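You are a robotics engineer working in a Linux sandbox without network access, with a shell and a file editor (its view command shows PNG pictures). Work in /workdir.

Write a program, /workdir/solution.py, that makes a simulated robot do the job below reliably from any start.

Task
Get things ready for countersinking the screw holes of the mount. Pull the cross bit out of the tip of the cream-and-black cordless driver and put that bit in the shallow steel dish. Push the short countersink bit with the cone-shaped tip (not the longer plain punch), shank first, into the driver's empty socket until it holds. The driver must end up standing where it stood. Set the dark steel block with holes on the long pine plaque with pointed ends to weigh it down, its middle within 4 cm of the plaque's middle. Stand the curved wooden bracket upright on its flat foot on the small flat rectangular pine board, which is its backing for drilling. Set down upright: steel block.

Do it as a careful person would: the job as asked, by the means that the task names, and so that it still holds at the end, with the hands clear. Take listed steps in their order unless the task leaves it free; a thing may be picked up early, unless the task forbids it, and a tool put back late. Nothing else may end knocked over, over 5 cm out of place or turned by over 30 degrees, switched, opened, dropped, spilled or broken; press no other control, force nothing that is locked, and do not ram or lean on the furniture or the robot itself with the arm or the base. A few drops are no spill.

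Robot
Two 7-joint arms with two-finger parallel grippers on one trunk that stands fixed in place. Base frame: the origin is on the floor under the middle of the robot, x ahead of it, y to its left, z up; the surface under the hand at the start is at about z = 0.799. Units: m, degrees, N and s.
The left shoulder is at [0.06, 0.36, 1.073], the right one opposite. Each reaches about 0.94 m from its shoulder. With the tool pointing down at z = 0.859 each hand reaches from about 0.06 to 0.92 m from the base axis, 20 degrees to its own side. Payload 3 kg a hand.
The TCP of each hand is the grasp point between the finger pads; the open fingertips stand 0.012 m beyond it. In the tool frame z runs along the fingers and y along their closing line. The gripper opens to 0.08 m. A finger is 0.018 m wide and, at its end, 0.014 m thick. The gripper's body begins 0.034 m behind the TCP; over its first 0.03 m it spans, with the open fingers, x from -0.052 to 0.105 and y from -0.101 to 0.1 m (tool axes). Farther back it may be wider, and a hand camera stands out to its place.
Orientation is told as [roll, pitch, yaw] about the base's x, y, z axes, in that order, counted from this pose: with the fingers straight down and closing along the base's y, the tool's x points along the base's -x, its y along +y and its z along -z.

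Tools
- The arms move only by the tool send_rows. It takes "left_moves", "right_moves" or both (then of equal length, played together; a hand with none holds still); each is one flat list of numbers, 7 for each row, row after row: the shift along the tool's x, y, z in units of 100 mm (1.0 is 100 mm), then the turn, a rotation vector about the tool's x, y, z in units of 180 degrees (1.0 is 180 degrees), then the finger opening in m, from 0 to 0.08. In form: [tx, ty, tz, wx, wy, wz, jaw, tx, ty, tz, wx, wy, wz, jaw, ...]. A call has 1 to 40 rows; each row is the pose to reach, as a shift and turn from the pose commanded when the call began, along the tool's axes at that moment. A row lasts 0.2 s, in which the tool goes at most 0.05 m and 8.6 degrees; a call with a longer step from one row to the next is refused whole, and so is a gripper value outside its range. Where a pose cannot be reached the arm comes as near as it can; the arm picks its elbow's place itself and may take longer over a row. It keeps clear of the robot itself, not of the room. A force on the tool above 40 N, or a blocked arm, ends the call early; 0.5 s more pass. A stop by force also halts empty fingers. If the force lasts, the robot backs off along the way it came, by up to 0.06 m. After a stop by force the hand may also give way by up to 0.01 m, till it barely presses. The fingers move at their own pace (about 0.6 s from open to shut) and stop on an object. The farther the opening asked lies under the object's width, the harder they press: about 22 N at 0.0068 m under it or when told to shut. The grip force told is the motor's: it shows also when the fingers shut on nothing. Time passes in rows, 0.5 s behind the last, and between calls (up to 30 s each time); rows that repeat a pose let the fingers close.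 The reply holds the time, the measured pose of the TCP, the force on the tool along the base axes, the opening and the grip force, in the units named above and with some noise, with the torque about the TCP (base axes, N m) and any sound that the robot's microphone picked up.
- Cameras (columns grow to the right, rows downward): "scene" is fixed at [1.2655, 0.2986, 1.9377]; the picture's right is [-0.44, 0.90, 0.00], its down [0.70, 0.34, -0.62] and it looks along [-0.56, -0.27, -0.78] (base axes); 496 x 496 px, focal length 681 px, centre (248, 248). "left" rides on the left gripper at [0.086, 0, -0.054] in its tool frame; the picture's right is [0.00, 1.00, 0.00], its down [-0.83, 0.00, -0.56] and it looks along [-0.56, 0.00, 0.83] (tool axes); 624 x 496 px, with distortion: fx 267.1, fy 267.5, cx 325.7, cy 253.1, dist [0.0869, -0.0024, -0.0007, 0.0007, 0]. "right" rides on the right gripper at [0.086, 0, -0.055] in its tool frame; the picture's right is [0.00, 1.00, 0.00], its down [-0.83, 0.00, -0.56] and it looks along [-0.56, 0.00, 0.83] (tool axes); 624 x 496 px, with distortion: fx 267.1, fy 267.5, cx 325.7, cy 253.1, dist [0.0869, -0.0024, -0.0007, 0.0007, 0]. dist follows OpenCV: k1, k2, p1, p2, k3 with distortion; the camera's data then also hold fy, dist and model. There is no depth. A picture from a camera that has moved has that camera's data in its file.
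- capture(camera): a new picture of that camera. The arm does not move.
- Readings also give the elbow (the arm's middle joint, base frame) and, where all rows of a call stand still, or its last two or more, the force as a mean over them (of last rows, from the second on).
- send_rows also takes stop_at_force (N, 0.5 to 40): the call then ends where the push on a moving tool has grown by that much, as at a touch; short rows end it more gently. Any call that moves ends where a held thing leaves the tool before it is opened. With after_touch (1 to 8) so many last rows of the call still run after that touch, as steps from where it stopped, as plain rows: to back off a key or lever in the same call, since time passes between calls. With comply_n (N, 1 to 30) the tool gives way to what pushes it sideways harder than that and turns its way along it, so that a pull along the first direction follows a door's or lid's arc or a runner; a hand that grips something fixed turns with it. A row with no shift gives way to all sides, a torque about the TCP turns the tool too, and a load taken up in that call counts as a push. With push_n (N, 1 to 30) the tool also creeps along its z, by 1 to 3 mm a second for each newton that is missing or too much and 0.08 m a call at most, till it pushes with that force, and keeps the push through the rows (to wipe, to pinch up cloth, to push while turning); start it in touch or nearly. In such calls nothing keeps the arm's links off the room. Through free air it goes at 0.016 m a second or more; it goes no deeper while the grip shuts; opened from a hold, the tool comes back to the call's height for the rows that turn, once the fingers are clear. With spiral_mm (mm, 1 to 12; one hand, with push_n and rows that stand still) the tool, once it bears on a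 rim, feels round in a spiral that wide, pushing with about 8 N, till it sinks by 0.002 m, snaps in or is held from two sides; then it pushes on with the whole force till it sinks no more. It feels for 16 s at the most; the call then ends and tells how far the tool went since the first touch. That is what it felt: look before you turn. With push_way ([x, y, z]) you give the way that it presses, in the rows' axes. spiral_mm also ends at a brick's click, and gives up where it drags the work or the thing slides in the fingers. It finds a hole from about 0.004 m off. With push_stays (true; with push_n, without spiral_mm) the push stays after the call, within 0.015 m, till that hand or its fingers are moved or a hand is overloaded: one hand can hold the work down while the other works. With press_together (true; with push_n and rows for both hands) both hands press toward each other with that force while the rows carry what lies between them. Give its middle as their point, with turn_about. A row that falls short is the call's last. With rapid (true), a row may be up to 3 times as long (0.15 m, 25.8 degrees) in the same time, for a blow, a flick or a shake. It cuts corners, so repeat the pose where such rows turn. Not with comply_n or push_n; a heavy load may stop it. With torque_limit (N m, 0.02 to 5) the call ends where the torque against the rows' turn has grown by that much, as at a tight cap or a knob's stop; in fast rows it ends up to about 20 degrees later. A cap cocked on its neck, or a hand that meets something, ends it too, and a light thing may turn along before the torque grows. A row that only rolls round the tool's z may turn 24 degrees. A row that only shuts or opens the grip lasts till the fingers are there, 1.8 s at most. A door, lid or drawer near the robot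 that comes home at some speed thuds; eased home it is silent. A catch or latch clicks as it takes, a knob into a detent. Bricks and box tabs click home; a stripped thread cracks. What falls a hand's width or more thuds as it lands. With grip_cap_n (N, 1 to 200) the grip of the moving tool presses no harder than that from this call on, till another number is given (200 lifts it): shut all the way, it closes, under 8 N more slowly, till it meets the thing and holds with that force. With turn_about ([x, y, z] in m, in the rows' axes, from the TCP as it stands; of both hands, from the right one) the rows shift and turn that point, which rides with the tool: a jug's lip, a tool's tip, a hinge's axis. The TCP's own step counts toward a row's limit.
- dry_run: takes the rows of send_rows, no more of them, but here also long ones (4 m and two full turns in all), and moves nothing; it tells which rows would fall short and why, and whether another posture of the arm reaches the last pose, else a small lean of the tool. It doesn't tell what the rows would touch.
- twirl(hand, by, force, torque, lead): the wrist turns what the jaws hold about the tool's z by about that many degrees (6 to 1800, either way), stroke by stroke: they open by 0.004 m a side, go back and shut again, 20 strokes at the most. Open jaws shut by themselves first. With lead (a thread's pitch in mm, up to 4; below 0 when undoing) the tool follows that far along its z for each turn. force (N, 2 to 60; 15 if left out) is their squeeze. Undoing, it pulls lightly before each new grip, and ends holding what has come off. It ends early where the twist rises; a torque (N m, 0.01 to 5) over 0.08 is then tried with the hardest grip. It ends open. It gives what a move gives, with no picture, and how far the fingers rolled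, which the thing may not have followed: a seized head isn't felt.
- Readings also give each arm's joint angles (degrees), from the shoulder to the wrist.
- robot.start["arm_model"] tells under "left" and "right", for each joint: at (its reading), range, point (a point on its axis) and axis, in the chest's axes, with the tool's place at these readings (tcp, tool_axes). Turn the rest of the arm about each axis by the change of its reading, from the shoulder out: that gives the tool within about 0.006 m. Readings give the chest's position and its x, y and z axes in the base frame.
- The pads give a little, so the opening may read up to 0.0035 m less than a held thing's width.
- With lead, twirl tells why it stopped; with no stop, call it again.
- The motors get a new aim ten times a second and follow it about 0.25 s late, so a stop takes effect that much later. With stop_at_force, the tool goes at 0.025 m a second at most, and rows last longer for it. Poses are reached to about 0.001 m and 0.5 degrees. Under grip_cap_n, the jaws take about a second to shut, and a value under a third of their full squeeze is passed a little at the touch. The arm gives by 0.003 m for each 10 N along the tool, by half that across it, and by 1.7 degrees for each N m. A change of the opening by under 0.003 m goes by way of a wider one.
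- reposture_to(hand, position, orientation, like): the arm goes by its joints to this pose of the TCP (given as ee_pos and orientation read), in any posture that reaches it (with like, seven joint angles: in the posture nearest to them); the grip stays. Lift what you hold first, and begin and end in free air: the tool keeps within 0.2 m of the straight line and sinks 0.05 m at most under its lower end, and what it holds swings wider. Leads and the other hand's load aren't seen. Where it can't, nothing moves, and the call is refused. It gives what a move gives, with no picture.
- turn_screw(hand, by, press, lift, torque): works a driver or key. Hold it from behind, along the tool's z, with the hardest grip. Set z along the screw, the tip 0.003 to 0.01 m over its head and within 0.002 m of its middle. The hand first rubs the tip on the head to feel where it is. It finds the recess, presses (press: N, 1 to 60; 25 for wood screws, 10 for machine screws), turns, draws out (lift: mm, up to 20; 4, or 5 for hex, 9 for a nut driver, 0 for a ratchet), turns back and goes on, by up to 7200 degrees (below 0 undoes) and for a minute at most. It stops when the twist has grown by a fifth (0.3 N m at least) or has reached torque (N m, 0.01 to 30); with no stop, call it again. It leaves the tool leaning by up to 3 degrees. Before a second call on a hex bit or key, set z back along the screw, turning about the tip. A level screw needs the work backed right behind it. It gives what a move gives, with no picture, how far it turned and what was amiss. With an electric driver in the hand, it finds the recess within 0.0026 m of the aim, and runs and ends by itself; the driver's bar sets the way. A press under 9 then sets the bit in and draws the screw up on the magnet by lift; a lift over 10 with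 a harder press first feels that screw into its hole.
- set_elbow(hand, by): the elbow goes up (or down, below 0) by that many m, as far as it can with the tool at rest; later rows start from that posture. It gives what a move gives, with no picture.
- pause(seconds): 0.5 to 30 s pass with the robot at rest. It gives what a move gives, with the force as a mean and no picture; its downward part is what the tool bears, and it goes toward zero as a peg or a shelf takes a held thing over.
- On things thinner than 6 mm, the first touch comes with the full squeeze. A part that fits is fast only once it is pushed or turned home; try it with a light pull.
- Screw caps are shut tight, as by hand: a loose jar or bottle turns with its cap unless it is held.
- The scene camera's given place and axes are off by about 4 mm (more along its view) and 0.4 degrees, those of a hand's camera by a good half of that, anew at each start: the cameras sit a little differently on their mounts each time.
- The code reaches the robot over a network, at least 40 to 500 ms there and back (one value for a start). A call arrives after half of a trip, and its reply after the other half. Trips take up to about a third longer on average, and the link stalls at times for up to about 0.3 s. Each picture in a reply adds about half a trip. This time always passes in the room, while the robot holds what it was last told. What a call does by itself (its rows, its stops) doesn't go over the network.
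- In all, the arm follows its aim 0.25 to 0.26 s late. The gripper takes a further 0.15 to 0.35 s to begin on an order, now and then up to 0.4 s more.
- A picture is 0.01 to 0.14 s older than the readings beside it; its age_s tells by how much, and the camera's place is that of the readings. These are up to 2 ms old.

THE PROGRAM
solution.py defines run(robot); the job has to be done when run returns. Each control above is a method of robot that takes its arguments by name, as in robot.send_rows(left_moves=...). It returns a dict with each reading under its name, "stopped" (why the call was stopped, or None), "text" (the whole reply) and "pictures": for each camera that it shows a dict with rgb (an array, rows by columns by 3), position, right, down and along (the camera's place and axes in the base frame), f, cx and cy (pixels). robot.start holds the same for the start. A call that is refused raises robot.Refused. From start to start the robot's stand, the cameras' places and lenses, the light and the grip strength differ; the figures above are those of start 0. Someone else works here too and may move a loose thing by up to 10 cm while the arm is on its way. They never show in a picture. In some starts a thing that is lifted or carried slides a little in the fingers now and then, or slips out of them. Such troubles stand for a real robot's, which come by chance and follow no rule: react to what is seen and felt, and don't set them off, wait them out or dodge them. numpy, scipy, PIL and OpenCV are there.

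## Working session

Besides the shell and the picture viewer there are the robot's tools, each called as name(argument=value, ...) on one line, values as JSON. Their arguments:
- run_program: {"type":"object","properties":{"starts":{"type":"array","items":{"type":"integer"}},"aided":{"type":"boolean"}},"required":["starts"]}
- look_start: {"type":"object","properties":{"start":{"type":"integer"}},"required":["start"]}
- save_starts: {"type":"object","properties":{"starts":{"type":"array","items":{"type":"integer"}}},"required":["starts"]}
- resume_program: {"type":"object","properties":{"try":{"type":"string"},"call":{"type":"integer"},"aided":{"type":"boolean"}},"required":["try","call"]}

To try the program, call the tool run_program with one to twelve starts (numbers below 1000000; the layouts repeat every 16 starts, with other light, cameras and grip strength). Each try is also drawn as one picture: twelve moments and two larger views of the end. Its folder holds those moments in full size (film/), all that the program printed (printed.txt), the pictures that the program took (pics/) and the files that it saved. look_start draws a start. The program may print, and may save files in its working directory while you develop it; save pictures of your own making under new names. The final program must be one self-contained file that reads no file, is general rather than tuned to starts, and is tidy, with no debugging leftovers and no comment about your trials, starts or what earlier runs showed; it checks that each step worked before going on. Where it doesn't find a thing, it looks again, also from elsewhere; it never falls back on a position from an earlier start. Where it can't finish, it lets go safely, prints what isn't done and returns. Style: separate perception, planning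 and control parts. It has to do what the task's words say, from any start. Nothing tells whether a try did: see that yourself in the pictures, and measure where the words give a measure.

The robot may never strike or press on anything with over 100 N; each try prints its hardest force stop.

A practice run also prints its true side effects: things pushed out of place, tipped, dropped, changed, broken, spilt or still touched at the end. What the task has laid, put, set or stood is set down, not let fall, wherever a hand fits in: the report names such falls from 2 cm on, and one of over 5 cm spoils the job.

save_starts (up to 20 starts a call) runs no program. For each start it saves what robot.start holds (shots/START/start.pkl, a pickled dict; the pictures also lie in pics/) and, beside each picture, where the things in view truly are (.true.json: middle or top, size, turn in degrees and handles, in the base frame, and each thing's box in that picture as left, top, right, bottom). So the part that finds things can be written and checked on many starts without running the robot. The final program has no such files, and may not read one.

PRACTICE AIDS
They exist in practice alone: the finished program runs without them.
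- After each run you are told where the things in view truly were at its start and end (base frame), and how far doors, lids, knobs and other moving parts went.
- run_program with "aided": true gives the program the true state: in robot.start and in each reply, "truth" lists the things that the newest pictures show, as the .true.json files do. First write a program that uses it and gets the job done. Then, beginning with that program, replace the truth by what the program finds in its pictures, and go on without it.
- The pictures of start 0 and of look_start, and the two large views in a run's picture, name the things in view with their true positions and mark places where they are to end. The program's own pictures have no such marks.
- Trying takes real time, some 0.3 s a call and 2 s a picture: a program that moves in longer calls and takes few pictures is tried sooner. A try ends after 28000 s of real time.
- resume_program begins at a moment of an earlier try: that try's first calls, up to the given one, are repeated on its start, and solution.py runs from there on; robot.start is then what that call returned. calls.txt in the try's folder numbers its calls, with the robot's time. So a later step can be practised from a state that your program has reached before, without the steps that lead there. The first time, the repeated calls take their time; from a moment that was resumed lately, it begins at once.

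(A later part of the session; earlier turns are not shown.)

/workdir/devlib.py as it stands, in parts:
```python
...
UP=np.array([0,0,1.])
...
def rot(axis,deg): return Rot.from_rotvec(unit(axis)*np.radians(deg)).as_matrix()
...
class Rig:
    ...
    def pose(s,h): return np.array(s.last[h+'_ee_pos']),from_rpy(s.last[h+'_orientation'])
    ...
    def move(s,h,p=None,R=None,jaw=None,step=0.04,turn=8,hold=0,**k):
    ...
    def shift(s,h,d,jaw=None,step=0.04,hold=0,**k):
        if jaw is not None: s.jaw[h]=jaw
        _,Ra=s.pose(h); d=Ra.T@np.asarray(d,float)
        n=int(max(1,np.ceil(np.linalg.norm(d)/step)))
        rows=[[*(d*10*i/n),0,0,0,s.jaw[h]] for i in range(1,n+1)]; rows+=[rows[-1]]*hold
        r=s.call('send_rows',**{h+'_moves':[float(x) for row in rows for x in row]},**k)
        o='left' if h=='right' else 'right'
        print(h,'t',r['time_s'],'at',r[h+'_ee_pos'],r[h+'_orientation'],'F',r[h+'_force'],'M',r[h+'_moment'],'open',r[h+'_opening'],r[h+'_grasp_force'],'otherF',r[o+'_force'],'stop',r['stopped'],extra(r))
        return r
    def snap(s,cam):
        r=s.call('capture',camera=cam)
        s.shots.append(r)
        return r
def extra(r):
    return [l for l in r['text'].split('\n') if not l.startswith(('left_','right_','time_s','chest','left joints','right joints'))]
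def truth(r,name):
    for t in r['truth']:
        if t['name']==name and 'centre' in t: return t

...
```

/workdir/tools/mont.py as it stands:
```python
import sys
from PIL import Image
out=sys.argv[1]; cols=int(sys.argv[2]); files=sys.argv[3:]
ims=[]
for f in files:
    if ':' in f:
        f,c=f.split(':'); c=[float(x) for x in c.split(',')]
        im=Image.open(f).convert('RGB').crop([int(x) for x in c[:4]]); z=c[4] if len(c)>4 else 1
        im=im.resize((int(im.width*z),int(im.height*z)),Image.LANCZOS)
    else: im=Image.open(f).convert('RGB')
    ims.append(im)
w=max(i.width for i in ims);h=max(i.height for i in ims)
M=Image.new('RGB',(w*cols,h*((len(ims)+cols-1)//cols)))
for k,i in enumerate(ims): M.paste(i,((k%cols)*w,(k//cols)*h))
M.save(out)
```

resume_program(try="004_start0", call=23, aided=true)

```text
start 0: the program ran to its end; ended at 72 s after 25 calls; force stops 0; side effects: driver is still touched; picture: runs/005_start0/film.png
truly, at the start (base frame, m): driver socket middle [0.7, -0.17, 1.0], turned to 0.0 degrees (shut 0.0, open 360.0); steel dish top [0.67, -0.33, 0.801], turned -90.0 degrees; countersink bit middle [0.722, 0.058, 0.805], turned 101.0 degrees; steel setup block middle [0.652, 0.218, 0.827], turned -55.0 degrees; pine plaque middle [0.588, 0.049, 0.811], turned -90.0 degrees; wooden bracket middle [0.733, 0.217, 0.838], turned 11.0 degrees; pine blank middle [0.45, 0.15, 0.812], turned -90.0 degrees; cross bit middle [0.7, -0.17, 1.021], turned -90.0 degrees; driver forward button middle [0.7, -0.193, 0.954], slid to -0.0 (shut 0.0, open 0.003); driver reverse button middle [0.7, -0.193, 0.934], slid to -0.0 (shut 0.0, open 0.003); cordless driver middle [0.7, -0.17, 0.894], turned -90.0 degrees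; steel dish middle [0.67, -0.33, 0.807], turned -90.0 degrees; blue screwdriver middle [0.464, -0.282, 0.815], turned 26.0 degrees
truly, at the end (base frame, m): driver socket middle [0.699, -0.169, 1.0], turned to -0.1 degrees (shut 0.0, open 360.0); countersink bit middle [0.7, -0.172, 1.051], turned 151.0 degrees; steel setup block middle [0.652, 0.218, 0.827], turned -55.0 degrees; pine plaque middle [0.588, 0.049, 0.811], turned -90.0 degrees; wooden bracket middle [0.733, 0.217, 0.838], turned 11.0 degrees; pine blank middle [0.45, 0.15, 0.812], turned -90.0 degrees; driver reverse button middle [0.699, -0.192, 0.934], slid to -0.0 (shut 0.0, open 0.003); cordless driver middle [0.7, -0.17, 0.895], turned -90.0 degrees; driver forward button middle [0.699, -0.192, 0.954], slid to -0.0 (shut 0.0, open 0.003); steel dish middle [0.671, -0.331, 0.807], turned -90.0 degrees; screw case catch middle [0.826, -0.01, 0.817], turned to -0.0 degrees (shut 0.0, open 80.0); wood screw middle [0.855, -0.011, 0.807], turned -97.0 degrees; centre punch middle [0.508, -0.072, 0.806], turned 42.0 degrees; wood screw middle [0.856, 0.003, 0.807], turned -90.0 degrees; wood screw middle [0.856, 0.016, 0.807], turned -83.0 degrees; cutting mat middle [0.616, 0.057, 0.8], turned -90.0 degrees
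truly, parts that move: driver socket turns from 0 (shut) to 360 (open) degrees: 0 at the start, -0.1 to 0 on the way, -0.1 at the end; driver forward button slides from 0 (shut) to 3 (open) mm: -0 at the start, -0 to -0 on the way, -0 at the end; driver reverse button slides from 0 (shut) to 3 (open) mm: -0 at the start, -0 to -0 on the way, -0 at the end; screw case catch turns from 0 (shut) to 80 (open) degrees: -0 at the start, -0 to -0 on the way, -0 at the end; screw case lid turns from 0 (shut) to 115 (open) degrees: -0 at the start, -0 to -0 on the way, -0 at the end
6], 'size': [0.006, 0.007, 0.048], 'yaw': 0.0, 'tilt': 90, 'foot_top_z': [0.802, 0.809]}
left t 51.5 at [0.7205, 0.0627, 0.8242] [0.0, 0.1, -74.0] F [-1.4, -0.2, 0.5] M [0.01, -0.02, -0.04] open 0.0068 22.1 otherF [-0.9, 0.3, -1.1] stop None []
    {'name': 'countersink bit', 'centre': [0.722, 0.059, 0.816], 'size': [0.006, 0.007, 0.048], 'yaw': 0.0, 'tilt': 90, 'foot_top_z': [0.812, 0.819]}
left t 53.2 at [0.72, 0.0624, 0.9739] [-0.1, 0.1, -74.0] F [-0.1, 1.1, 0.1] M [-0.01, 0.0, 0.03] open 0.0068 21.9 otherF [-0.4, 0.7, 1.0] stop None []
    {'name': 'countersink bit', 'centre': [0.721, 0.058, 0.966], 'size': [0.006, 0.007, 0.048], 'yaw': 0.0, 'tilt': 90, 'foot_top_z': [0.962, 0.969]}
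repost left 58.0 [0.5962, -0.1099, 1.0806] [56.6, 15.7, -13.9, 115.6, -159.7, 41.7, -11.4] None []
    {'name': 'countersink bit', 'centre': [0.604, -0.114, 1.076], 'size': [0.006, 0.007, 0.048], 'yaw': 152.0, 'tilt': 0, 'foot_top_z': [1.052, 1.1]}
right t 59.9 at [ 0.5998 -0.3506  1.099 ] err [-0.2 -0.6 -1. ] 0.26 F [0.0, 0.0, -0.7] open 0.0798 0.0 q [24.3, 16.2, -21.3, 92.4, -7.6, 99.2, -27.1] stop None []
repost right 63.4 [0.64, -0.2746, 1.0248] [-66.9, 25.3, 61.6, 131.0, 96.7, 59.8, 30.2] None []
left t 64.9 at [ 0.6914 -0.1675  1.0554] err [-0.8 -2.   0.4] 0.42 F [-0.1, 0.4, 0.1] open 0.0068 21.9 q [53.3, 36.3, -15.1, 87.8, -160.4, 33.1, -7.9] stop None []
    {'name': 'countersink bit', 'centre': [0.699, -0.172, 1.051], 'size': [0.006, 0.007, 0.048], 'yaw': 151.0, 'tilt': 1, 'foot_top_z': [1.027, 1.075]}
right t 66.4 at [ 0.6689 -0.2227  0.9253] err [-1.1 -0.7  0.3] 0.28 F [-0.9, -0.2, 0.7] open 0.0798 0.0 q [-50.9, 44.5, 51.9, 122.0, 96.9, 51.7, 17.9] stop None []
right t 68.0 at [ 0.7013 -0.1709  0.9243] err [ 1.3 -0.9 -0.7] 0.1 F [-0.8, -0.4, 0.3] open 0.0798 0.1 q [-42.8, 48.8, 51.9, 114.7, 100.4, 46.8, 17.0] stop None []
right t 69.0 at [ 0.6991 -0.1696  0.9255] err [-0.9  0.4  0.5] 0.1 F [0.7, 0.1, -0.3] open 0.0798 0.1 q [-42.9, 48.6, 52.1, 115.0, 100.8, 46.8, 16.7] stop None []
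right t 71.5 at [0.6991, -0.1699, 0.9255] [63.5, 89.7, -56.6] F [0.2, 0.0, -0.3] M [-0.01, 0.01, -0.02] open 0.0402 21.5 otherF [0.0, -0.2, -0.5] stop None []
    {'name': 'countersink bit', 'centre': [0.7, -0.172, 1.051], 'size': [0.006, 0.007, 0.048], 'yaw': 151.0, 'tilt': 1, 'foot_top_z': [1.027, 1.075]}
    {'name': 'driver socket', 'centre': [0.699, -0.169, 1.0], 'moves': 'turns', 'axis': [-0.01, 0.01, 1.0], 'pivot': [0.699, -0.169, 0.988], 'now': -0.1, 'shut_open': [0.0, 360.0]}
```

```bash
cd /workdir; R=runs/005_start0; cut -c1-330 $R/printed.txt | sed -n 4,8p;  P=$R/pics; python3 tools/mont.py view/a.png 2 $(ls $P/*left.png | tail -1) $(ls $P/*right.png | tail -2) $(ls $P/*right.png | tail -2|head -1):280,70,400,220,3.3; tail -3 $R/calls.txt
```

```text
left t 44.4 at [0.7203 0.0607 0.8183] err [-0.6 -1.1 -0.7] 0.14 F [0.4, 0.0, 0.0] open 0.0302 0.1 q [11.7, 50.9, 16.4, 81.3, -16.6, 50.3, -41.0] stop None []
left t 45.5 at [0.7209 0.0622 0.8196] err [0.  0.4 0.6] 0.1 F [-0.6, -0.6, 0.1] open 0.0302 0.0 q [11.6, 50.8, 16.4, 81.3, -16.6, 50.3, -41.1] stop None []
left t 47.1 at [0.7214, 0.0622, 0.8143] [0.0, 0.1, -74.0] F [-0.1, -0.1, 0.0] M [0.04, 0.01, -0.02] open 0.0298 0.0 otherF [-0.3, 0.7, 0.2] stop stopped in row 5 (left hand): the force on the tool changed by as much as was asked; the commanded pose now lies on the row's line, as far along as the tool got ["stopped in row 5 (left
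left t 49.5 at [0.7215, 0.0622, 0.8143] [0.0, 0.1, -74.0] F [-0.4, 0.4, -0.1] M [-0.03, 0.0, 0.0] open 0.0068 21.9 otherF [-0.3, 0.7, -0.7] stop None []
    {'name': 'countersink bit', 'centre': [0.723, 0.058, 0.806], 'size': [0.006, 0.007, 0.048], 'yaw': 0.0, 'tilt': 90, 'foot_top_z': [0.802, 0.809]}
46 71.5 s send_rows
47 71.7 s capture
48 72.0 s capture
```

View /workdir/view/a.png

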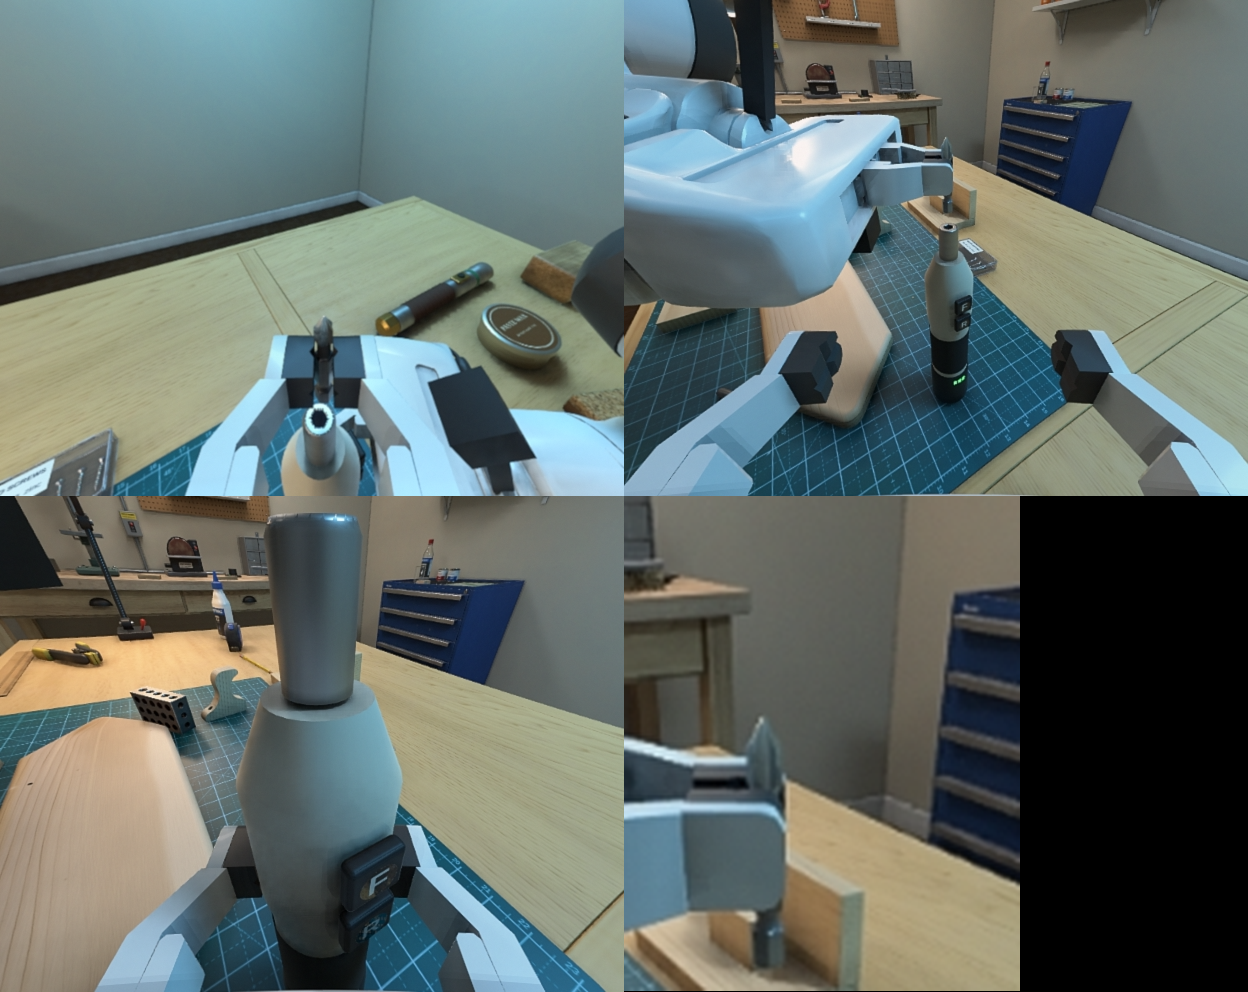

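```bash
cd /workdir; cat > solution.py <<'E'
import sys; sys.path.insert(0,'/workdir')
from devlib import *
import warnings; warnings.simplefilter('ignore')
def run(robot):
    g=Rig(robot); g.jaw={'left':0,'right':0}
    p,R=g.pose('left')
    r=g.snap('left')
    b=np.array([0.7,-0.1718,1.027]); S=np.array([0.699,-0.169,1.012])
    off=R.T@(b-p); print(off)
    def at(d,yaw):
        R1=rot(UP,yaw)@R
        return S+d-R1@off,R1
    def tt():
        r=g.snap('left'); print('    ',truth(r,'countersink bit'),truth(r,'driver socket')['now'],truth(r,'driver socket')['centre'])
    for d,yaw in [((0,0),0),((0.001,0),0),((0,0.002),0),((0,0),12),((0,0),-25)]:
        print('==',d,yaw)
        P,R1=at(np.array([*d,0.003]),yaw)
        g.move('left',P,R1,hold=1);g.move('left',P,R1,hold=1)
        if yaw==0 and d[0]==0 and d[1]==0: g.snap('right')
        g.shift('left',[0,0,-0.009],step=0.0015,stop_at_force=5)
        g.shift('left',[0,0,0],hold=3)
        tt()
        p,_=g.pose('left')
        g.shift('left',[0,0,P[2]-p[2]+0.001],step=0.004)
E
```

```text
(no output)
```

resume_program(try="005_start0", call=48, aided=true)

```text
start 0: the program ran to its end; ended at 104 s after 32 calls; force stops 0; side effects: driver is still touched; picture: runs/006_start0/film.png
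truly, at the start (base frame, m): driver socket middle [0.7, -0.17, 1.0], turned to 0.0 degrees (shut 0.0, open 360.0); steel dish top [0.67, -0.33, 0.801], turned -90.0 degrees; countersink bit middle [0.722, 0.058, 0.805], turned 101.0 degrees; steel setup block middle [0.652, 0.218, 0.827], turned -55.0 degrees; pine plaque middle [0.588, 0.049, 0.811], turned -90.0 degrees; wooden bracket middle [0.733, 0.217, 0.838], turned 11.0 degrees; pine blank middle [0.45, 0.15, 0.812], turned -90.0 degrees; cross bit middle [0.7, -0.17, 1.021], turned -90.0 degrees; driver forward button middle [0.7, -0.193, 0.954], slid to -0.0 (shut 0.0, open 0.003); driver reverse button middle [0.7, -0.193, 0.934], slid to -0.0 (shut 0.0, open 0.003); cordless driver middle [0.7, -0.17, 0.894], turned -90.0 degrees; steel dish middle [0.67, -0.33, 0.807], turned -90.0 degrees; blue screwdriver middle [0.464, -0.282, 0.815], turned 26.0 degrees
truly, at the end (base frame, m): driver socket middle [0.7, -0.169, 1.0], turned to -0.4 degrees (shut 0.0, open 360.0); countersink bit middle [0.699, -0.17, 1.039], turned 149.0 degrees; steel setup block middle [0.652, 0.218, 0.827], turned -55.0 degrees; pine plaque middle [0.588, 0.049, 0.811], turned -90.0 degrees; wooden bracket middle [0.733, 0.217, 0.838], turned 11.0 degrees; pine blank middle [0.45, 0.15, 0.812], turned -90.0 degrees; driver reverse button middle [0.7, -0.193, 0.934], slid to -0.0 (shut 0.0, open 0.003); cordless driver middle [0.7, -0.17, 0.895], turned -90.0 degrees; driver forward button middle [0.7, -0.193, 0.954], slid to -0.0 (shut 0.0, open 0.003); steel dish middle [0.671, -0.331, 0.807], turned -90.0 degrees; screw case catch middle [0.826, -0.01, 0.817], turned to -0.0 degrees (shut 0.0, open 80.0); wood screw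 middle [0.855, -0.011, 0.807], turned -97.0 degrees; centre punch middle [0.508, -0.072, 0.806], turned 42.0 degrees; wood screw middle [0.856, 0.003, 0.807], turned -90.0 degrees; wood screw middle [0.856, 0.016, 0.807], turned -83.0 degrees; cutting mat middle [0.616, 0.057, 0.8], turned -90.0 degrees
truly, parts that move: driver socket turns from 0 (shut) to 360 (open) degrees: 0 at the start, -0.4 to 0 on the way, -0.4 at the end; driver forward button slides from 0 (shut) to 3 (open) mm: -0 at the start, -0 to -0 on the way, -0 at the end; driver reverse button slides from 0 (shut) to 3 (open) mm: -0 at the start, -0 to -0 on the way, -0 at the end; screw case lid turns from 0 (shut) to 115 (open) degrees: -0 at the start, -0 to -0 on the way, -0 at the end; screw case catch turns from 0 (shut) to 80 (open) degrees: -0 at the start, -0 to -0 on the way, -0 at the end
.0, 37.7, -16.3, 88.3, -137.8, 38.1, -24.7] stop None []
left t 93.5 at [ 0.6901 -0.1674  1.043 ] err [ 0.2 -0.4 -0.4] 0.16 F [0.7, 0.4, -0.5] open 0.0067 21.9 q [56.0, 37.9, -16.2, 88.1, -137.7, 38.2, -24.8] stop None []
left t 95.0 at [0.6901, -0.1669, 1.0425] [-40.2, 89.8, 121.7] F [0.3, -0.1, 0.8] M [-0.02, 0.02, 0.02] open 0.0067 22.1 otherF [-0.7, -1.1, 1.2] stop stopped in row 4 (left hand): the force on the tool changed by as much as was asked; the commanded pose now lies on the row's line, as far along as the tool got ["stopped in row 4 (left hand): the force on the tool changed by as much as was asked; the commanded pose now lies on the row's line, as far along as the tool got"]
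left t 96.5 at [0.6901, -0.1668, 1.0425] [-42.9, 89.8, 119.0] F [-0.6, 0.5, 0.2] M [0.01, -0.05, 0.01] open 0.0067 21.5 otherF [-0.3, -0.1, 0.2] stop None []
     {'name': 'countersink bit', 'centre': [0.698, -0.17, 1.038], 'size': [0.006, 0.007, 0.048], 'yaw': 163.0, 'tilt': 0, 'foot_top_z': [1.014, 1.062]} -0.1 [0.7, -0.17, 1.0]
left t 97.6 at [0.6903, -0.1668, 1.044] [-41.9, 89.8, 120.0] F [-0.4, -0.6, -0.3] M [0.01, -0.01, -0.03] open 0.0067 22.2 otherF [0.2, -1.4, 0.4] stop None []
== (0, 0) -25
left t 99.1 at [ 0.6913 -0.1651  1.0441] err [-1.6 -3.2  0.7] 23.2 F [1.1, -0.1, -0.3] open 0.0067 21.8 q [65.2, 40.1, -30.3, 87.5, -163.2, 31.3, 4.6] stop None []
left t 100.1 at [ 0.6916 -0.1653  1.0435] err [-1.3 -3.4  0.1] 22.6 F [-0.1, 0.2, 0.0] open 0.0067 22.2 q [75.3, 45.7, -43.8, 86.6, -164.0, 29.2, 15.8] stop None []
left t 101.7 at [0.6914, -0.166, 1.0424] [-36.3, 89.6, 111.3] F [-0.5, 0.6, 1.4] M [0.02, 0.01, 0.01] open 0.0067 21.6 otherF [1.0, -0.5, 0.9] stop stopped in row 5 (left hand): the force on the tool changed by as much as was asked; the commanded pose now lies on the row's line, as far along as the tool got ["stopped in row 5 (left hand): the force on the tool changed by as much as was asked; the commanded pose now lies on the row's line, as far along as the tool got"]
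left t 103.2 at [0.6914, -0.166, 1.0424] [-36.7, 89.6, 110.9] F [0.6, -0.4, 0.9] M [-0.04, -0.01, 0.0] open 0.0067 21.9 otherF [-1.1, -0.1, 0.7] stop None []
     {'name': 'countersink bit', 'centre': [0.699, -0.171, 1.038], 'size': [0.006, 0.007, 0.048], 'yaw': 149.0, 'tilt': 1, 'foot_top_z': [1.014, 1.062]} -0.4 [0.7, -0.17, 1.0]
left t 104.4 at [0.691, -0.166, 1.0433] [-35.1, 89.6, 112.5] F [0.2, -0.8, -1.0] M [-0.04, -0.02, -0.01] open 0.0067 22.2 otherF [0.1, 0.8, -0.1] stop None []
```

```bash
cd /workdir; python3 - <<'E'
s=open('devlib.py').read()
s=s.replace("'stop',r['stopped'],extra(r))","'stop',(r['stopped'] or '')[:30],extra(r))").replace("'left joints','right joints'))]","'left joints','right joints','stopped'))]")
open('devlib.py','w').write(s)
E
R=runs/006_start0; cut -c1-175 $R/printed.txt | sed -n 1,23p | grep -v "err"; P=$R/pics; ls $P/*.png | xargs -n1 basename | tr '\n' ' '; python3 tools/mont.py view/a.png 2 $(ls $P/*right.png | tail -1):220,0,420,150,3  $(ls $P/*left.png | tail -6|head -1):280,370,360,450,6
```

```text
[-0.028396   -0.00082575  0.00932768]
== (0, 0) 0
left t 75.5 at [0.6907, -0.1649, 1.0424] [-172.4, 89.7, -22.4] F [-0.3, 0.3, 0.7] M [-0.01, 0.01, -0.02] open 0.0067 21.6 otherF [0.6, 0.5, 0.9] stop stopped in row 4 (left ha
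left t 77.0 at [0.6906, -0.1649, 1.0424] [-171.3, 89.7, -21.3] F [-0.3, -0.2, 0.1] M [0.02, -0.02, -0.01] open 0.0067 22.1 otherF [-0.5, 1.0, 0.4] stop None []
     {'name': 'countersink bit', 'centre': [0.698, -0.169, 1.038], 'size': [0.006, 0.007, 0.048], 'yaw': 151.0, 'tilt': 0, 'foot_top_z': [1.014, 1.062]} -0.1 [0.699, -0.17, 1.
left t 78.2 at [0.6905, -0.165, 1.0442] [-171.2, 89.7, -21.2] F [0.7, -0.7, -1.1] M [-0.02, 0.04, -0.02] open 0.0067 22.3 otherF [-0.5, 0.7, 0.2] stop None []
== (0.001, 0) 0
left t 82.0 at [0.6913, -0.1657, 1.0425] [-141.2, 89.7, 8.8] F [0.2, -0.1, 0.4] M [0.01, 0.04, -0.03] open 0.0067 21.8 otherF [0.0, 0.8, 0.8] stop stopped in row 5 (left hand)
left t 83.5 at [0.6913, -0.1657, 1.0425] [79.8, 89.8, -130.3] F [-1.1, 0.0, 0.2] M [0.01, 0.0, 0.01] open 0.0067 21.9 otherF [0.2, 0.1, 0.5] stop None []
     {'name': 'countersink bit', 'centre': [0.699, -0.17, 1.038], 'size': [0.006, 0.007, 0.048], 'yaw': 151.0, 'tilt': 0, 'foot_top_z': [1.014, 1.062]} -0.1 [0.699, -0.17, 1.0
left t 84.6 at [0.6913, -0.1658, 1.0446] [76.0, 89.8, -134.1] F [0.6, -0.7, -0.7] M [0.0, 0.0, -0.03] open 0.0067 21.8 otherF [0.9, 0.9, 1.0] stop None []
== (0, 0.002) 0
left t 88.6 at [0.6906, -0.1632, 1.0423] [150.5, 89.6, -59.5] F [0.0, 0.3, 0.0] M [-0.01, -0.01, -0.03] open 0.0067 21.7 otherF [-0.7, -0.2, 0.9] stop stopped in row 5 (left h
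left t 90.0 at [0.6906, -0.1631, 1.0423] [148.3, 89.7, -61.7] F [-0.1, 0.9, 0.3] M [0.01, -0.04, -0.02] open 0.0067 22.2 otherF [0.7, 0.7, 0.7] stop None []
     {'name': 'countersink bit', 'centre': [0.698, -0.167, 1.038], 'size': [0.006, 0.007, 0.048], 'yaw': 151.0, 'tilt': 0, 'foot_top_z': [1.014, 1.062]} -0.1 [0.699, -0.17, 1.
left t 91.2 at [0.6894, -0.1634, 1.0432] [146.2, 89.7, -63.8] F [0.7, -0.4, 0.7] M [0.0, 0.03, 0.0] open 0.0067 21.8 otherF [-0.1, 0.8, 0.1] stop None []
== (0, 0) 12
062_right.png 063_left.png 066_right.png 070_left.png 077_left.png 084_left.png 091_left.png 098_left.png 
```

View /workdir/view/a.png

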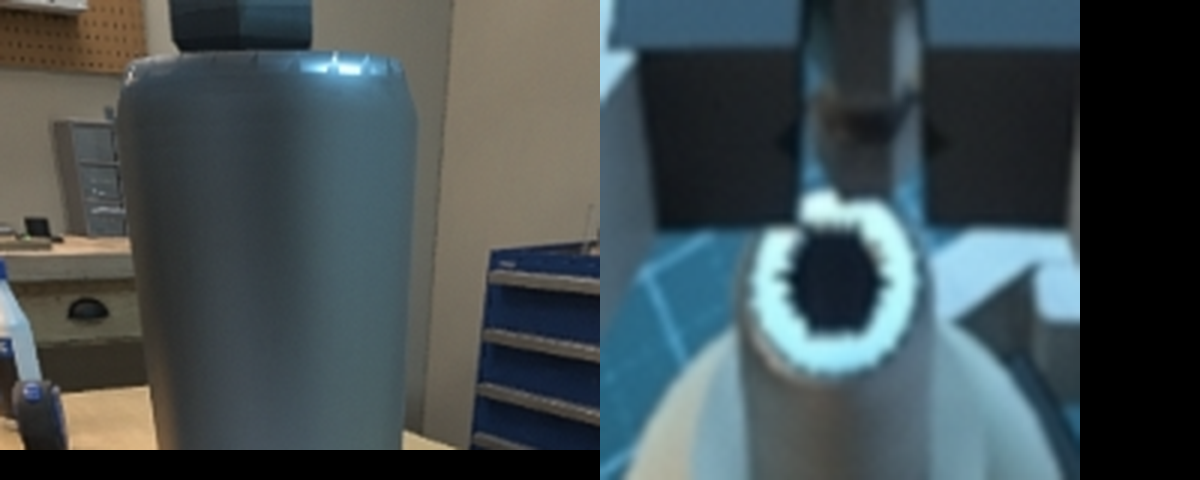

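```bash
cd /workdir; sed -n 48,58p runs/006_start0/calls.txt | tr '\n' ';'; cat > solution.py <<'E'
import sys; sys.path.insert(0,'/workdir')
from devlib import *
import warnings; warnings.simplefilter('ignore')
def run(robot):
    g=Rig(robot); g.jaw={'left':0,'right':0}
    def tt():
        r=g.snap('left'); print('    ',truth(r,'countersink bit'),truth(r,'driver socket')['now'],truth(r,'driver socket')['centre'])
    p,R=g.pose('left')
    way=[float(x) for x in R.T@-UP]
    r=g.shift('left',[0,0,0],hold=2,push_n=12,spiral_mm=3,push_way=way); print(r['stopped'])
    tt(); g.snap('right')
    r=g.shift('left',[0,0,0],hold=10,push_n=15,push_way=way); print(r['stopped'])
    tt(); g.snap('right')
E
```

```text
48 71.3 s capture;49 71.5 s capture;50 72.7 s send_rows;51 73.8 s send_rows;52 74.0 s capture;53 75.5 s send_rows;54 77.0 s send_rows;55 77.2 s capture;56 78.2 s send_rows;57 79.2 s send_rows;58 80.3 s send_rows;
```

resume_program(try="006_start0", call=54, aided=true)

```text
start 0: the program ran to its end; ended at 87 s after 6 calls; force stops 0; side effects: driver is still touched; picture: runs/007_start0/film.png
truly, at the start (base frame, m): driver socket middle [0.7, -0.17, 1.0], turned to 0.0 degrees (shut 0.0, open 360.0); steel dish top [0.67, -0.33, 0.801], turned -90.0 degrees; countersink bit middle [0.722, 0.058, 0.805], turned 101.0 degrees; steel setup block middle [0.652, 0.218, 0.827], turned -55.0 degrees; pine plaque middle [0.588, 0.049, 0.811], turned -90.0 degrees; wooden bracket middle [0.733, 0.217, 0.838], turned 11.0 degrees; pine blank middle [0.45, 0.15, 0.812], turned -90.0 degrees; cross bit middle [0.7, -0.17, 1.021], turned -90.0 degrees; driver forward button middle [0.7, -0.193, 0.954], slid to -0.0 (shut 0.0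, open 0.003); driver reverse button middle [0.7, -0.193, 0.934], slid to -0.0 (shut 0.0, open 0.003); cordless driver middle [0.7, -0.17, 0.894], turned -90.0 degrees; steel dish middle [0.67, -0.33, 0.807], turned -90.0 degrees; blue screwdriver middle [0.464, -0.282, 0.815], turned 26.0 degrees
truly, at the end (base frame, m): driver socket middle [0.7, -0.171, 1.0], turned to 0.8 degrees (shut 0.0, open 360.0); countersink bit middle [0.7, -0.171, 1.02], turned 152.0 degrees; steel setup block middle [0.652, 0.218, 0.827], turned -55.0 degrees; pine plaque middle [0.588, 0.049, 0.811], turned -90.0 degrees; wooden bracket middle [0.733, 0.217, 0.838], turned 11.0 degrees; pine blank middle [0.45, 0.15, 0.812], turned -90.0 degrees; driver reverse button middle [0.7, -0.193, 0.934], slid to -0.0 (shut 0.0, open 0.003); cordless driver middle [0.7, -0.17, 0.895], turned -90.0 degrees; driver forward button middle [0.7, -0.194, 0.954], slid to -0.0 (shut 0.0, open 0.003); steel dish middle [0.671, -0.331, 0.807], turned -90.0 degrees; screw case catch middle [0.826, -0.01, 0.817], turned to -0.0 degrees (shut 0.0, open 80.0); wood screw middle [0.855, -0.011, 0.807], turned -97.0 degrees; centre punch middle [0.508, -0.072, 0.806], turned 42.0 degrees; wood screw middle [0.856, 0.003, 0.807], turned -90.0 degrees; wood screw middle [0.856, 0.016, 0.807], turned -83.0 degrees; cutting mat middle [0.616, 0.057, 0.8], turned -90.0 degrees
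truly, parts that move: driver socket turns from 0 (shut) to 360 (open) degrees: 0 at the start, -0.1 to 0.8 on the way, 0.8 at the end; driver forward button slides from 0 (shut) to 3 (open) mm: -0 at the start, -0 to -0 on the way, -0 at the end; driver reverse button slides from 0 (shut) to 3 (open) mm: -0 at the start, -0 to -0 on the way, -0 at the end; screw case catch turns from 0 (shut) to 80 (open) degrees: -0 at the start, -0 to -0 on the way, -0 at the end
left t 83.4 at [0.691, -0.1664, 1.0243] [-154.2, 88.9, -4.1] F [0.1, 0.7, 0.8] M [-0.05, -0.02, 0.01] open 0.0067 21.4 otherF [-0.2, -0.8, 0.6] stop stopped in row 3 (left hand):  ['the left tool went since the first touch: [0.0003, -0.0016, -0.0181]', 'heard: snap']
stopped in row 3 (left hand): it sank and bears again, or is held from two sides; the commanded pose is now the measured one
     {'name': 'countersink bit', 'centre': [0.699, -0.171, 1.02], 'size': [0.006, 0.007, 0.048], 'yaw': 151.0, 'tilt': 0, 'foot_top_z': [0.996, 1.044]} 0.1 [0.699, -0.171, 1.0]
left t 86.8 at [0.6923, -0.1665, 1.0237] [-169.0, 88.1, -19.0] F [-2.4, 1.9, 15.1] M [0.0, -0.08, -0.03] open 0.0067 22.1 otherF [3.0, -0.6, 0.4] stop  []
None
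     {'name': 'countersink bit', 'centre': [0.7, -0.171, 1.02], 'size': [0.006, 0.007, 0.048], 'yaw': 152.0, 'tilt': 0, 'foot_top_z': [0.996, 1.044]} 0.8 [0.7, -0.171, 1.0]
```

```bash
cd /workdir; cat > solution.py <<'E'
import sys; sys.path.insert(0,'/workdir')
from devlib import *
import warnings; warnings.simplefilter('ignore')
def run(robot):
    g=Rig(robot); g.jaw={'left':0,'right':0}
    def tt():
        r=g.snap('left'); print('    ',truth(r,'countersink bit'),truth(r,'driver socket')['now'],truth(r,'driver socket')['centre'])
    p,R=g.pose('left')
    b=p+R@[0,0,0.009]
    R1=rot(UP,16)@R
    g.move('left',b-R1@[0,0,0.009]+[0.001,0,0.002],R1,hold=1)
    tt()
    p,R=g.pose('left')
    way=[float(x) for x in R.T@-UP]
    r=g.shift('left',[0,0,0],hold=2,push_n=12,spiral_mm=3,push_way=way); print(r['stopped'])
    tt(); g.snap('right')
E
```

```text
(no output)
```

resume_program(try="006_start0", call=72, aided=true)

```text
start 0: the program ran to its end; ended at 116 s after 5 calls; force stops 0; side effects: driver is still touched; picture: runs/008_start0/film.png
truly, at the start (base frame, m): driver socket middle [0.7, -0.17, 1.0], turned to 0.0 degrees (shut 0.0, open 360.0); steel dish top [0.67, -0.33, 0.801], turned -90.0 degrees; countersink bit middle [0.722, 0.058, 0.805], turned 101.0 degrees; steel setup block middle [0.652, 0.218, 0.827], turned -55.0 degrees; pine plaque middle [0.588, 0.049, 0.811], turned -90.0 degrees; wooden bracket middle [0.733, 0.217, 0.838], turned 11.0 degrees; pine blank middle [0.45, 0.15, 0.812], turned -90.0 degrees; cross bit middle [0.7, -0.17, 1.021], turned -90.0 degrees; driver forward button middle [0.7, -0.193, 0.954], slid to -0.0 (shut 0.0, open 0.003); driver reverse button middle [0.7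, -0.193, 0.934], slid to -0.0 (shut 0.0, open 0.003); cordless driver middle [0.7, -0.17, 0.894], turned -90.0 degrees; steel dish middle [0.67, -0.33, 0.807], turned -90.0 degrees; blue screwdriver middle [0.464, -0.282, 0.815], turned 26.0 degrees
truly, at the end (base frame, m): driver socket middle [0.699, -0.17, 1.0], turned to -1.5 degrees (shut 0.0, open 360.0); countersink bit middle [0.698, -0.17, 1.038], turned -180.0 degrees; steel setup block middle [0.652, 0.218, 0.827], turned -55.0 degrees; pine plaque middle [0.588, 0.049, 0.811], turned -90.0 degrees; wooden bracket middle [0.733, 0.217, 0.838], turned 11.0 degrees; pine blank middle [0.45, 0.15, 0.812], turned -90.0 degrees; driver reverse button middle [0.699, -0.193, 0.934], slid to -0.0 (shut 0.0, open 0.003); cordless driver middle [0.7, -0.171, 0.895], turned -90.0 degrees; driver forward button middle [0.699, -0.193, 0.954], slid to -0.0 (shut 0.0, open 0.003); steel dish middle [0.671, -0.331, 0.807], turned -90.0 degrees; screw case catch middle [0.826, -0.01, 0.817], turned to -0.0 degrees (shut 0.0, open 80.0); wood screw middle [0.855, -0.011, 0.807], turned -97.0 degrees; centre punch middle [0.508, -0.072, 0.806], turned 42.0 degrees; wood screw middle [0.856, 0.003, 0.807], turned -90.0 degrees; wood screw middle [0.856, 0.016, 0.807], turned -83.0 degrees; cutting mat middle [0.616, 0.057, 0.8], turned -90.0 degrees
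truly, parts that move: driver socket turns from 0 (shut) to 360 (open) degrees: 0 at the start, -1.5 to 0 on the way, -1.5 at the end; driver forward button slides from 0 (shut) to 3 (open) mm: -0 at the start, -0 to -0 on the way, -0 at the end; driver reverse button slides from 0 (shut) to 3 (open) mm: -0 at the start, -0 to -0 on the way, -0 at the end; screw case catch turns from 0 (shut) to 80 (open) degrees: -0 at the start, -0 to -0 on the way, -0 at the end
left t 97.6 at [ 0.6912 -0.1691  1.0445] err [0.4 0.3 0.3] 0.38 F [-0.3, 0.1, -0.8] open 0.0067 21.7 q [58.5, 41.1, -15.5, 84.7, -113.9, 49.0, -42.3] stop None []
     {'name': 'countersink bit', 'centre': [0.7, -0.169, 1.04], 'size': [0.006, 0.007, 0.048], 'yaw': 179.0, 'tilt': 0, 'foot_top_z': [1.016, 1.064]} -0.1 [0.7, -0.17, 1.0]
left t 115.1 at [0.6889, -0.1696, 1.0421] [171.1, 89.6, -10.2] F [1.1, 1.4, 6.9] M [0.0, -0.07, 0.03] open 0.0067 21.6 otherF [-0.8, -1.8, 0.2] stop  ['the left tool went since the first touch: [-0.0018, -0.0003, -0.0002]']
None
     {'name': 'countersink bit', 'centre': [0.698, -0.17, 1.038], 'size': [0.006, 0.007, 0.048], 'yaw': -180.0, 'tilt': 1, 'foot_top_z': [1.014, 1.062]} -1.5 [0.699, -0.17, 1.0]
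```

```bash
cd /workdir; cat > solution.py <<'E'
import sys; sys.path.insert(0,'/workdir')
from devlib import *
import warnings; warnings.simplefilter('ignore')
def run(robot):
    g=Rig(robot); g.jaw={'left':0,'right':0}
    def tt():
        r=g.snap('left'); print('    ',truth(r,'countersink bit'),truth(r,'driver socket')['now'],truth(r,'driver socket')['centre'])
    p,R=g.pose('left')
    b=p+R@[0,0,0.009]+[0.001,0,0.002]
    for a in (4,0,-4,-7):
        R1=rot(UP,a)@R
        g.move('left',b-R1@[0,0,0.009],R1,hold=1)
        tt()
        way=[float(x) for x in R.T@-UP]
        r=g.shift('left',[0,0,0],hold=2,push_n=12,spiral_mm=2,push_way=way); print(r['stopped'])
        tt(); g.snap('right')
        if g.pose('left')[0][2]<p[2]-0.003: break
        g.shift('left',[0,0,0.003])
E
```

```text
(no output)
```

resume_program(try="006_start0", call=72, aided=true)

```text
start 0: the program ran to its end; ended at 176 s after 23 calls; force stops 0; side effects: driver is still touched; countersink does not stay where it was left; picture: runs/009_start0/film.png
truly, at the start (base frame, m): driver socket middle [0.7, -0.17, 1.0], turned to 0.0 degrees (shut 0.0, open 360.0); steel dish top [0.67, -0.33, 0.801], turned -90.0 degrees; countersink bit middle [0.722, 0.058, 0.805], turned 101.0 degrees; steel setup block middle [0.652, 0.218, 0.827], turned -55.0 degrees; pine plaque middle [0.588, 0.049, 0.811], turned -90.0 degrees; wooden bracket middle [0.733, 0.217, 0.838], turned 11.0 degrees; pine blank middle [0.45, 0.15, 0.812], turned -90.0 degrees; cross bit middle [0.7, -0.17, 1.021], turned -90.0 degrees; driver forward button middle [0.7, -0.193, 0.954], slid to -0.0 (shut 0.0, open 0.003); driver reverse button middle [0.7, -0.193, 0.934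], slid to -0.0 (shut 0.0, open 0.003); cordless driver middle [0.7, -0.17, 0.894], turned -90.0 degrees; steel dish middle [0.67, -0.33, 0.807], turned -90.0 degrees; blue screwdriver middle [0.464, -0.282, 0.815], turned 26.0 degrees
truly, at the end (base frame, m): driver socket middle [0.7, -0.17, 1.0], turned to -8.5 degrees (shut 0.0, open 360.0); countersink bit middle [0.7, -0.171, 1.038], turned -176.0 degrees; steel setup block middle [0.652, 0.218, 0.827], turned -55.0 degrees; pine plaque middle [0.588, 0.049, 0.811], turned -90.0 degrees; wooden bracket middle [0.733, 0.217, 0.838], turned 11.0 degrees; pine blank middle [0.45, 0.15, 0.812], turned -90.0 degrees; driver reverse button middle [0.7, -0.193, 0.934], slid to -0.0 (shut 0.0, open 0.003); cordless driver middle [0.7, -0.17, 0.895], turned -91.0 degrees; driver forward button middle [0.7, -0.193, 0.954], slid to -0.0 (shut 0.0, open 0.003); steel dish middle [0.671, -0.331, 0.807], turned -90.0 degrees; screw case catch middle [0.826, -0.01, 0.817], turned to -0.0 degrees (shut 0.0, open 80.0); wood screw middle [0.855, -0.011, 0.807], turned -97.0 degrees; centre punch middle [0.508, -0.072, 0.806], turned 42.0 degrees; wood screw middle [0.856, 0.003, 0.807], turned -90.0 degrees; wood screw middle [0.856, 0.016, 0.807], turned -83.0 degrees; cutting mat middle [0.616, 0.057, 0.8], turned -90.0 degrees
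truly, parts that move: driver socket turns from 0 (shut) to 360 (open) degrees: 0 at the start, -12.7 to 0 on the way, -8.5 at the end; driver forward button slides from 0 (shut) to 3 (open) mm: -0 at the start, -0 to -0 on the way, -0 at the end; driver reverse button slides from 0 (shut) to 3 (open) mm: -0 at the start, -0 to -0 on the way, -0 at the end; screw case catch turns from 0 (shut) to 80 (open) degrees: -0 at the start, -0 to -0 on the way, -0 at the end
.2] 0.25 F [-0.8, -0.4, 3.4] open 0.0067 22.4 q [55.7, 38.2, -16.0, 88.0, -138.1, 38.4, -24.4] stop None []
     {'name': 'countersink bit', 'centre': [0.7, -0.169, 1.038], 'size': [0.006, 0.007, 0.048], 'yaw': 163.0, 'tilt': 0, 'foot_top_z': [1.014, 1.062]} -4.6 [0.7, -0.17, 1.0]
left t 135.2 at [0.6929, -0.1651, 1.0419] [-149.3, 89.7, 11.6] F [-2.2, -0.2, 7.6] M [-0.05, -0.03, -0.01] open 0.0067 21.8 otherF [3.2, 1.4, -0.4] stop  ['the left tool went since the first touch: [0.0008, 0.0006, -0.0003]']
None
     {'name': 'countersink bit', 'centre': [0.701, -0.168, 1.038], 'size': [0.006, 0.007, 0.048], 'yaw': 163.0, 'tilt': 0, 'foot_top_z': [1.014, 1.062]} -12.4 [0.701, -0.17, 1.0]
left t 136.6 at [0.6933, -0.1649, 1.0419] [-95.0, 89.6, 66.7] F [-2.2, -1.5, 5.0] M [-0.04, 0.0, 0.01] open 0.0067 22.2 otherF [1.6, 2.0, 0.1] stop  []
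left t 137.6 at [ 0.6915 -0.1651  1.0419] err [ 0.1  1.2 -2.3] 0.61 F [-0.8, -0.2, 0.6] open 0.0067 21.6 q [54.4, 37.4, -15.2, 88.3, -144.8, 36.2, -19.5] stop None []
     {'name': 'countersink bit', 'centre': [0.699, -0.168, 1.038], 'size': [0.006, 0.007, 0.048], 'yaw': 160.0, 'tilt': 1, 'foot_top_z': [1.014, 1.062]} -12.7 [0.7, -0.17, 1.0]
left t 155.2 at [0.6929, -0.1649, 1.0394] [115.2, 89.7, -85.7] F [-0.1, -0.5, 7.9] M [0.0, -0.05, -0.01] open 0.0057 22.3 otherF [0.0, 0.6, -0.1] stop  ['the left tool went since the first touch: [0.0012, 0.0003, -0.0023]']
None
     {'name': 'countersink bit', 'centre': [0.701, -0.168, 1.038], 'size': [0.006, 0.007, 0.048], 'yaw': -176.0, 'tilt': 1, 'foot_top_z': [1.014, 1.062]} -8.7 [0.7, -0.17, 1.0]
left t 156.5 at [0.6928, -0.1644, 1.0394] [151.4, 90.0, -50.5] F [-0.5, -1.4, 3.6] M [-0.04, -0.03, -0.01] open 0.0057 22.1 otherF [-1.1, 0.9, -0.7] stop  []
left t 157.6 at [ 0.6913 -0.1661  1.0424] err [-0.3 -0.2 -1.8] 0.55 F [0.2, -0.6, -0.2] open 0.0056 21.9 q [52.9, 37.1, -13.9, 88.1, -151.2, 34.9, -15.4] stop None []
     {'name': 'countersink bit', 'centre': [0.699, -0.17, 1.041], 'size': [0.006, 0.007, 0.048], 'yaw': -178.0, 'tilt': 1, 'foot_top_z': [1.017, 1.065]} -8.7 [0.7, -0.17, 1.0]
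left t 175.4 at [0.6926, -0.1672, 1.0387] [56.3, 89.9, -150.2] F [-1.3, 1.3, 8.4] M [-0.02, 0.01, 0.01] open 0.0056 22.2 otherF [1.8, -1.5, -0.4] stop  ['the left tool went since the first touch: [0.0009, -0.0006, -0.0008]']
None
     {'name': 'countersink bit', 'centre': [0.7, -0.171, 1.038], 'size': [0.006, 0.007, 0.048], 'yaw': -176.0, 'tilt': 2, 'foot_top_z': [1.014, 1.062]} -8.5 [0.7, -0.17, 1.0]
```

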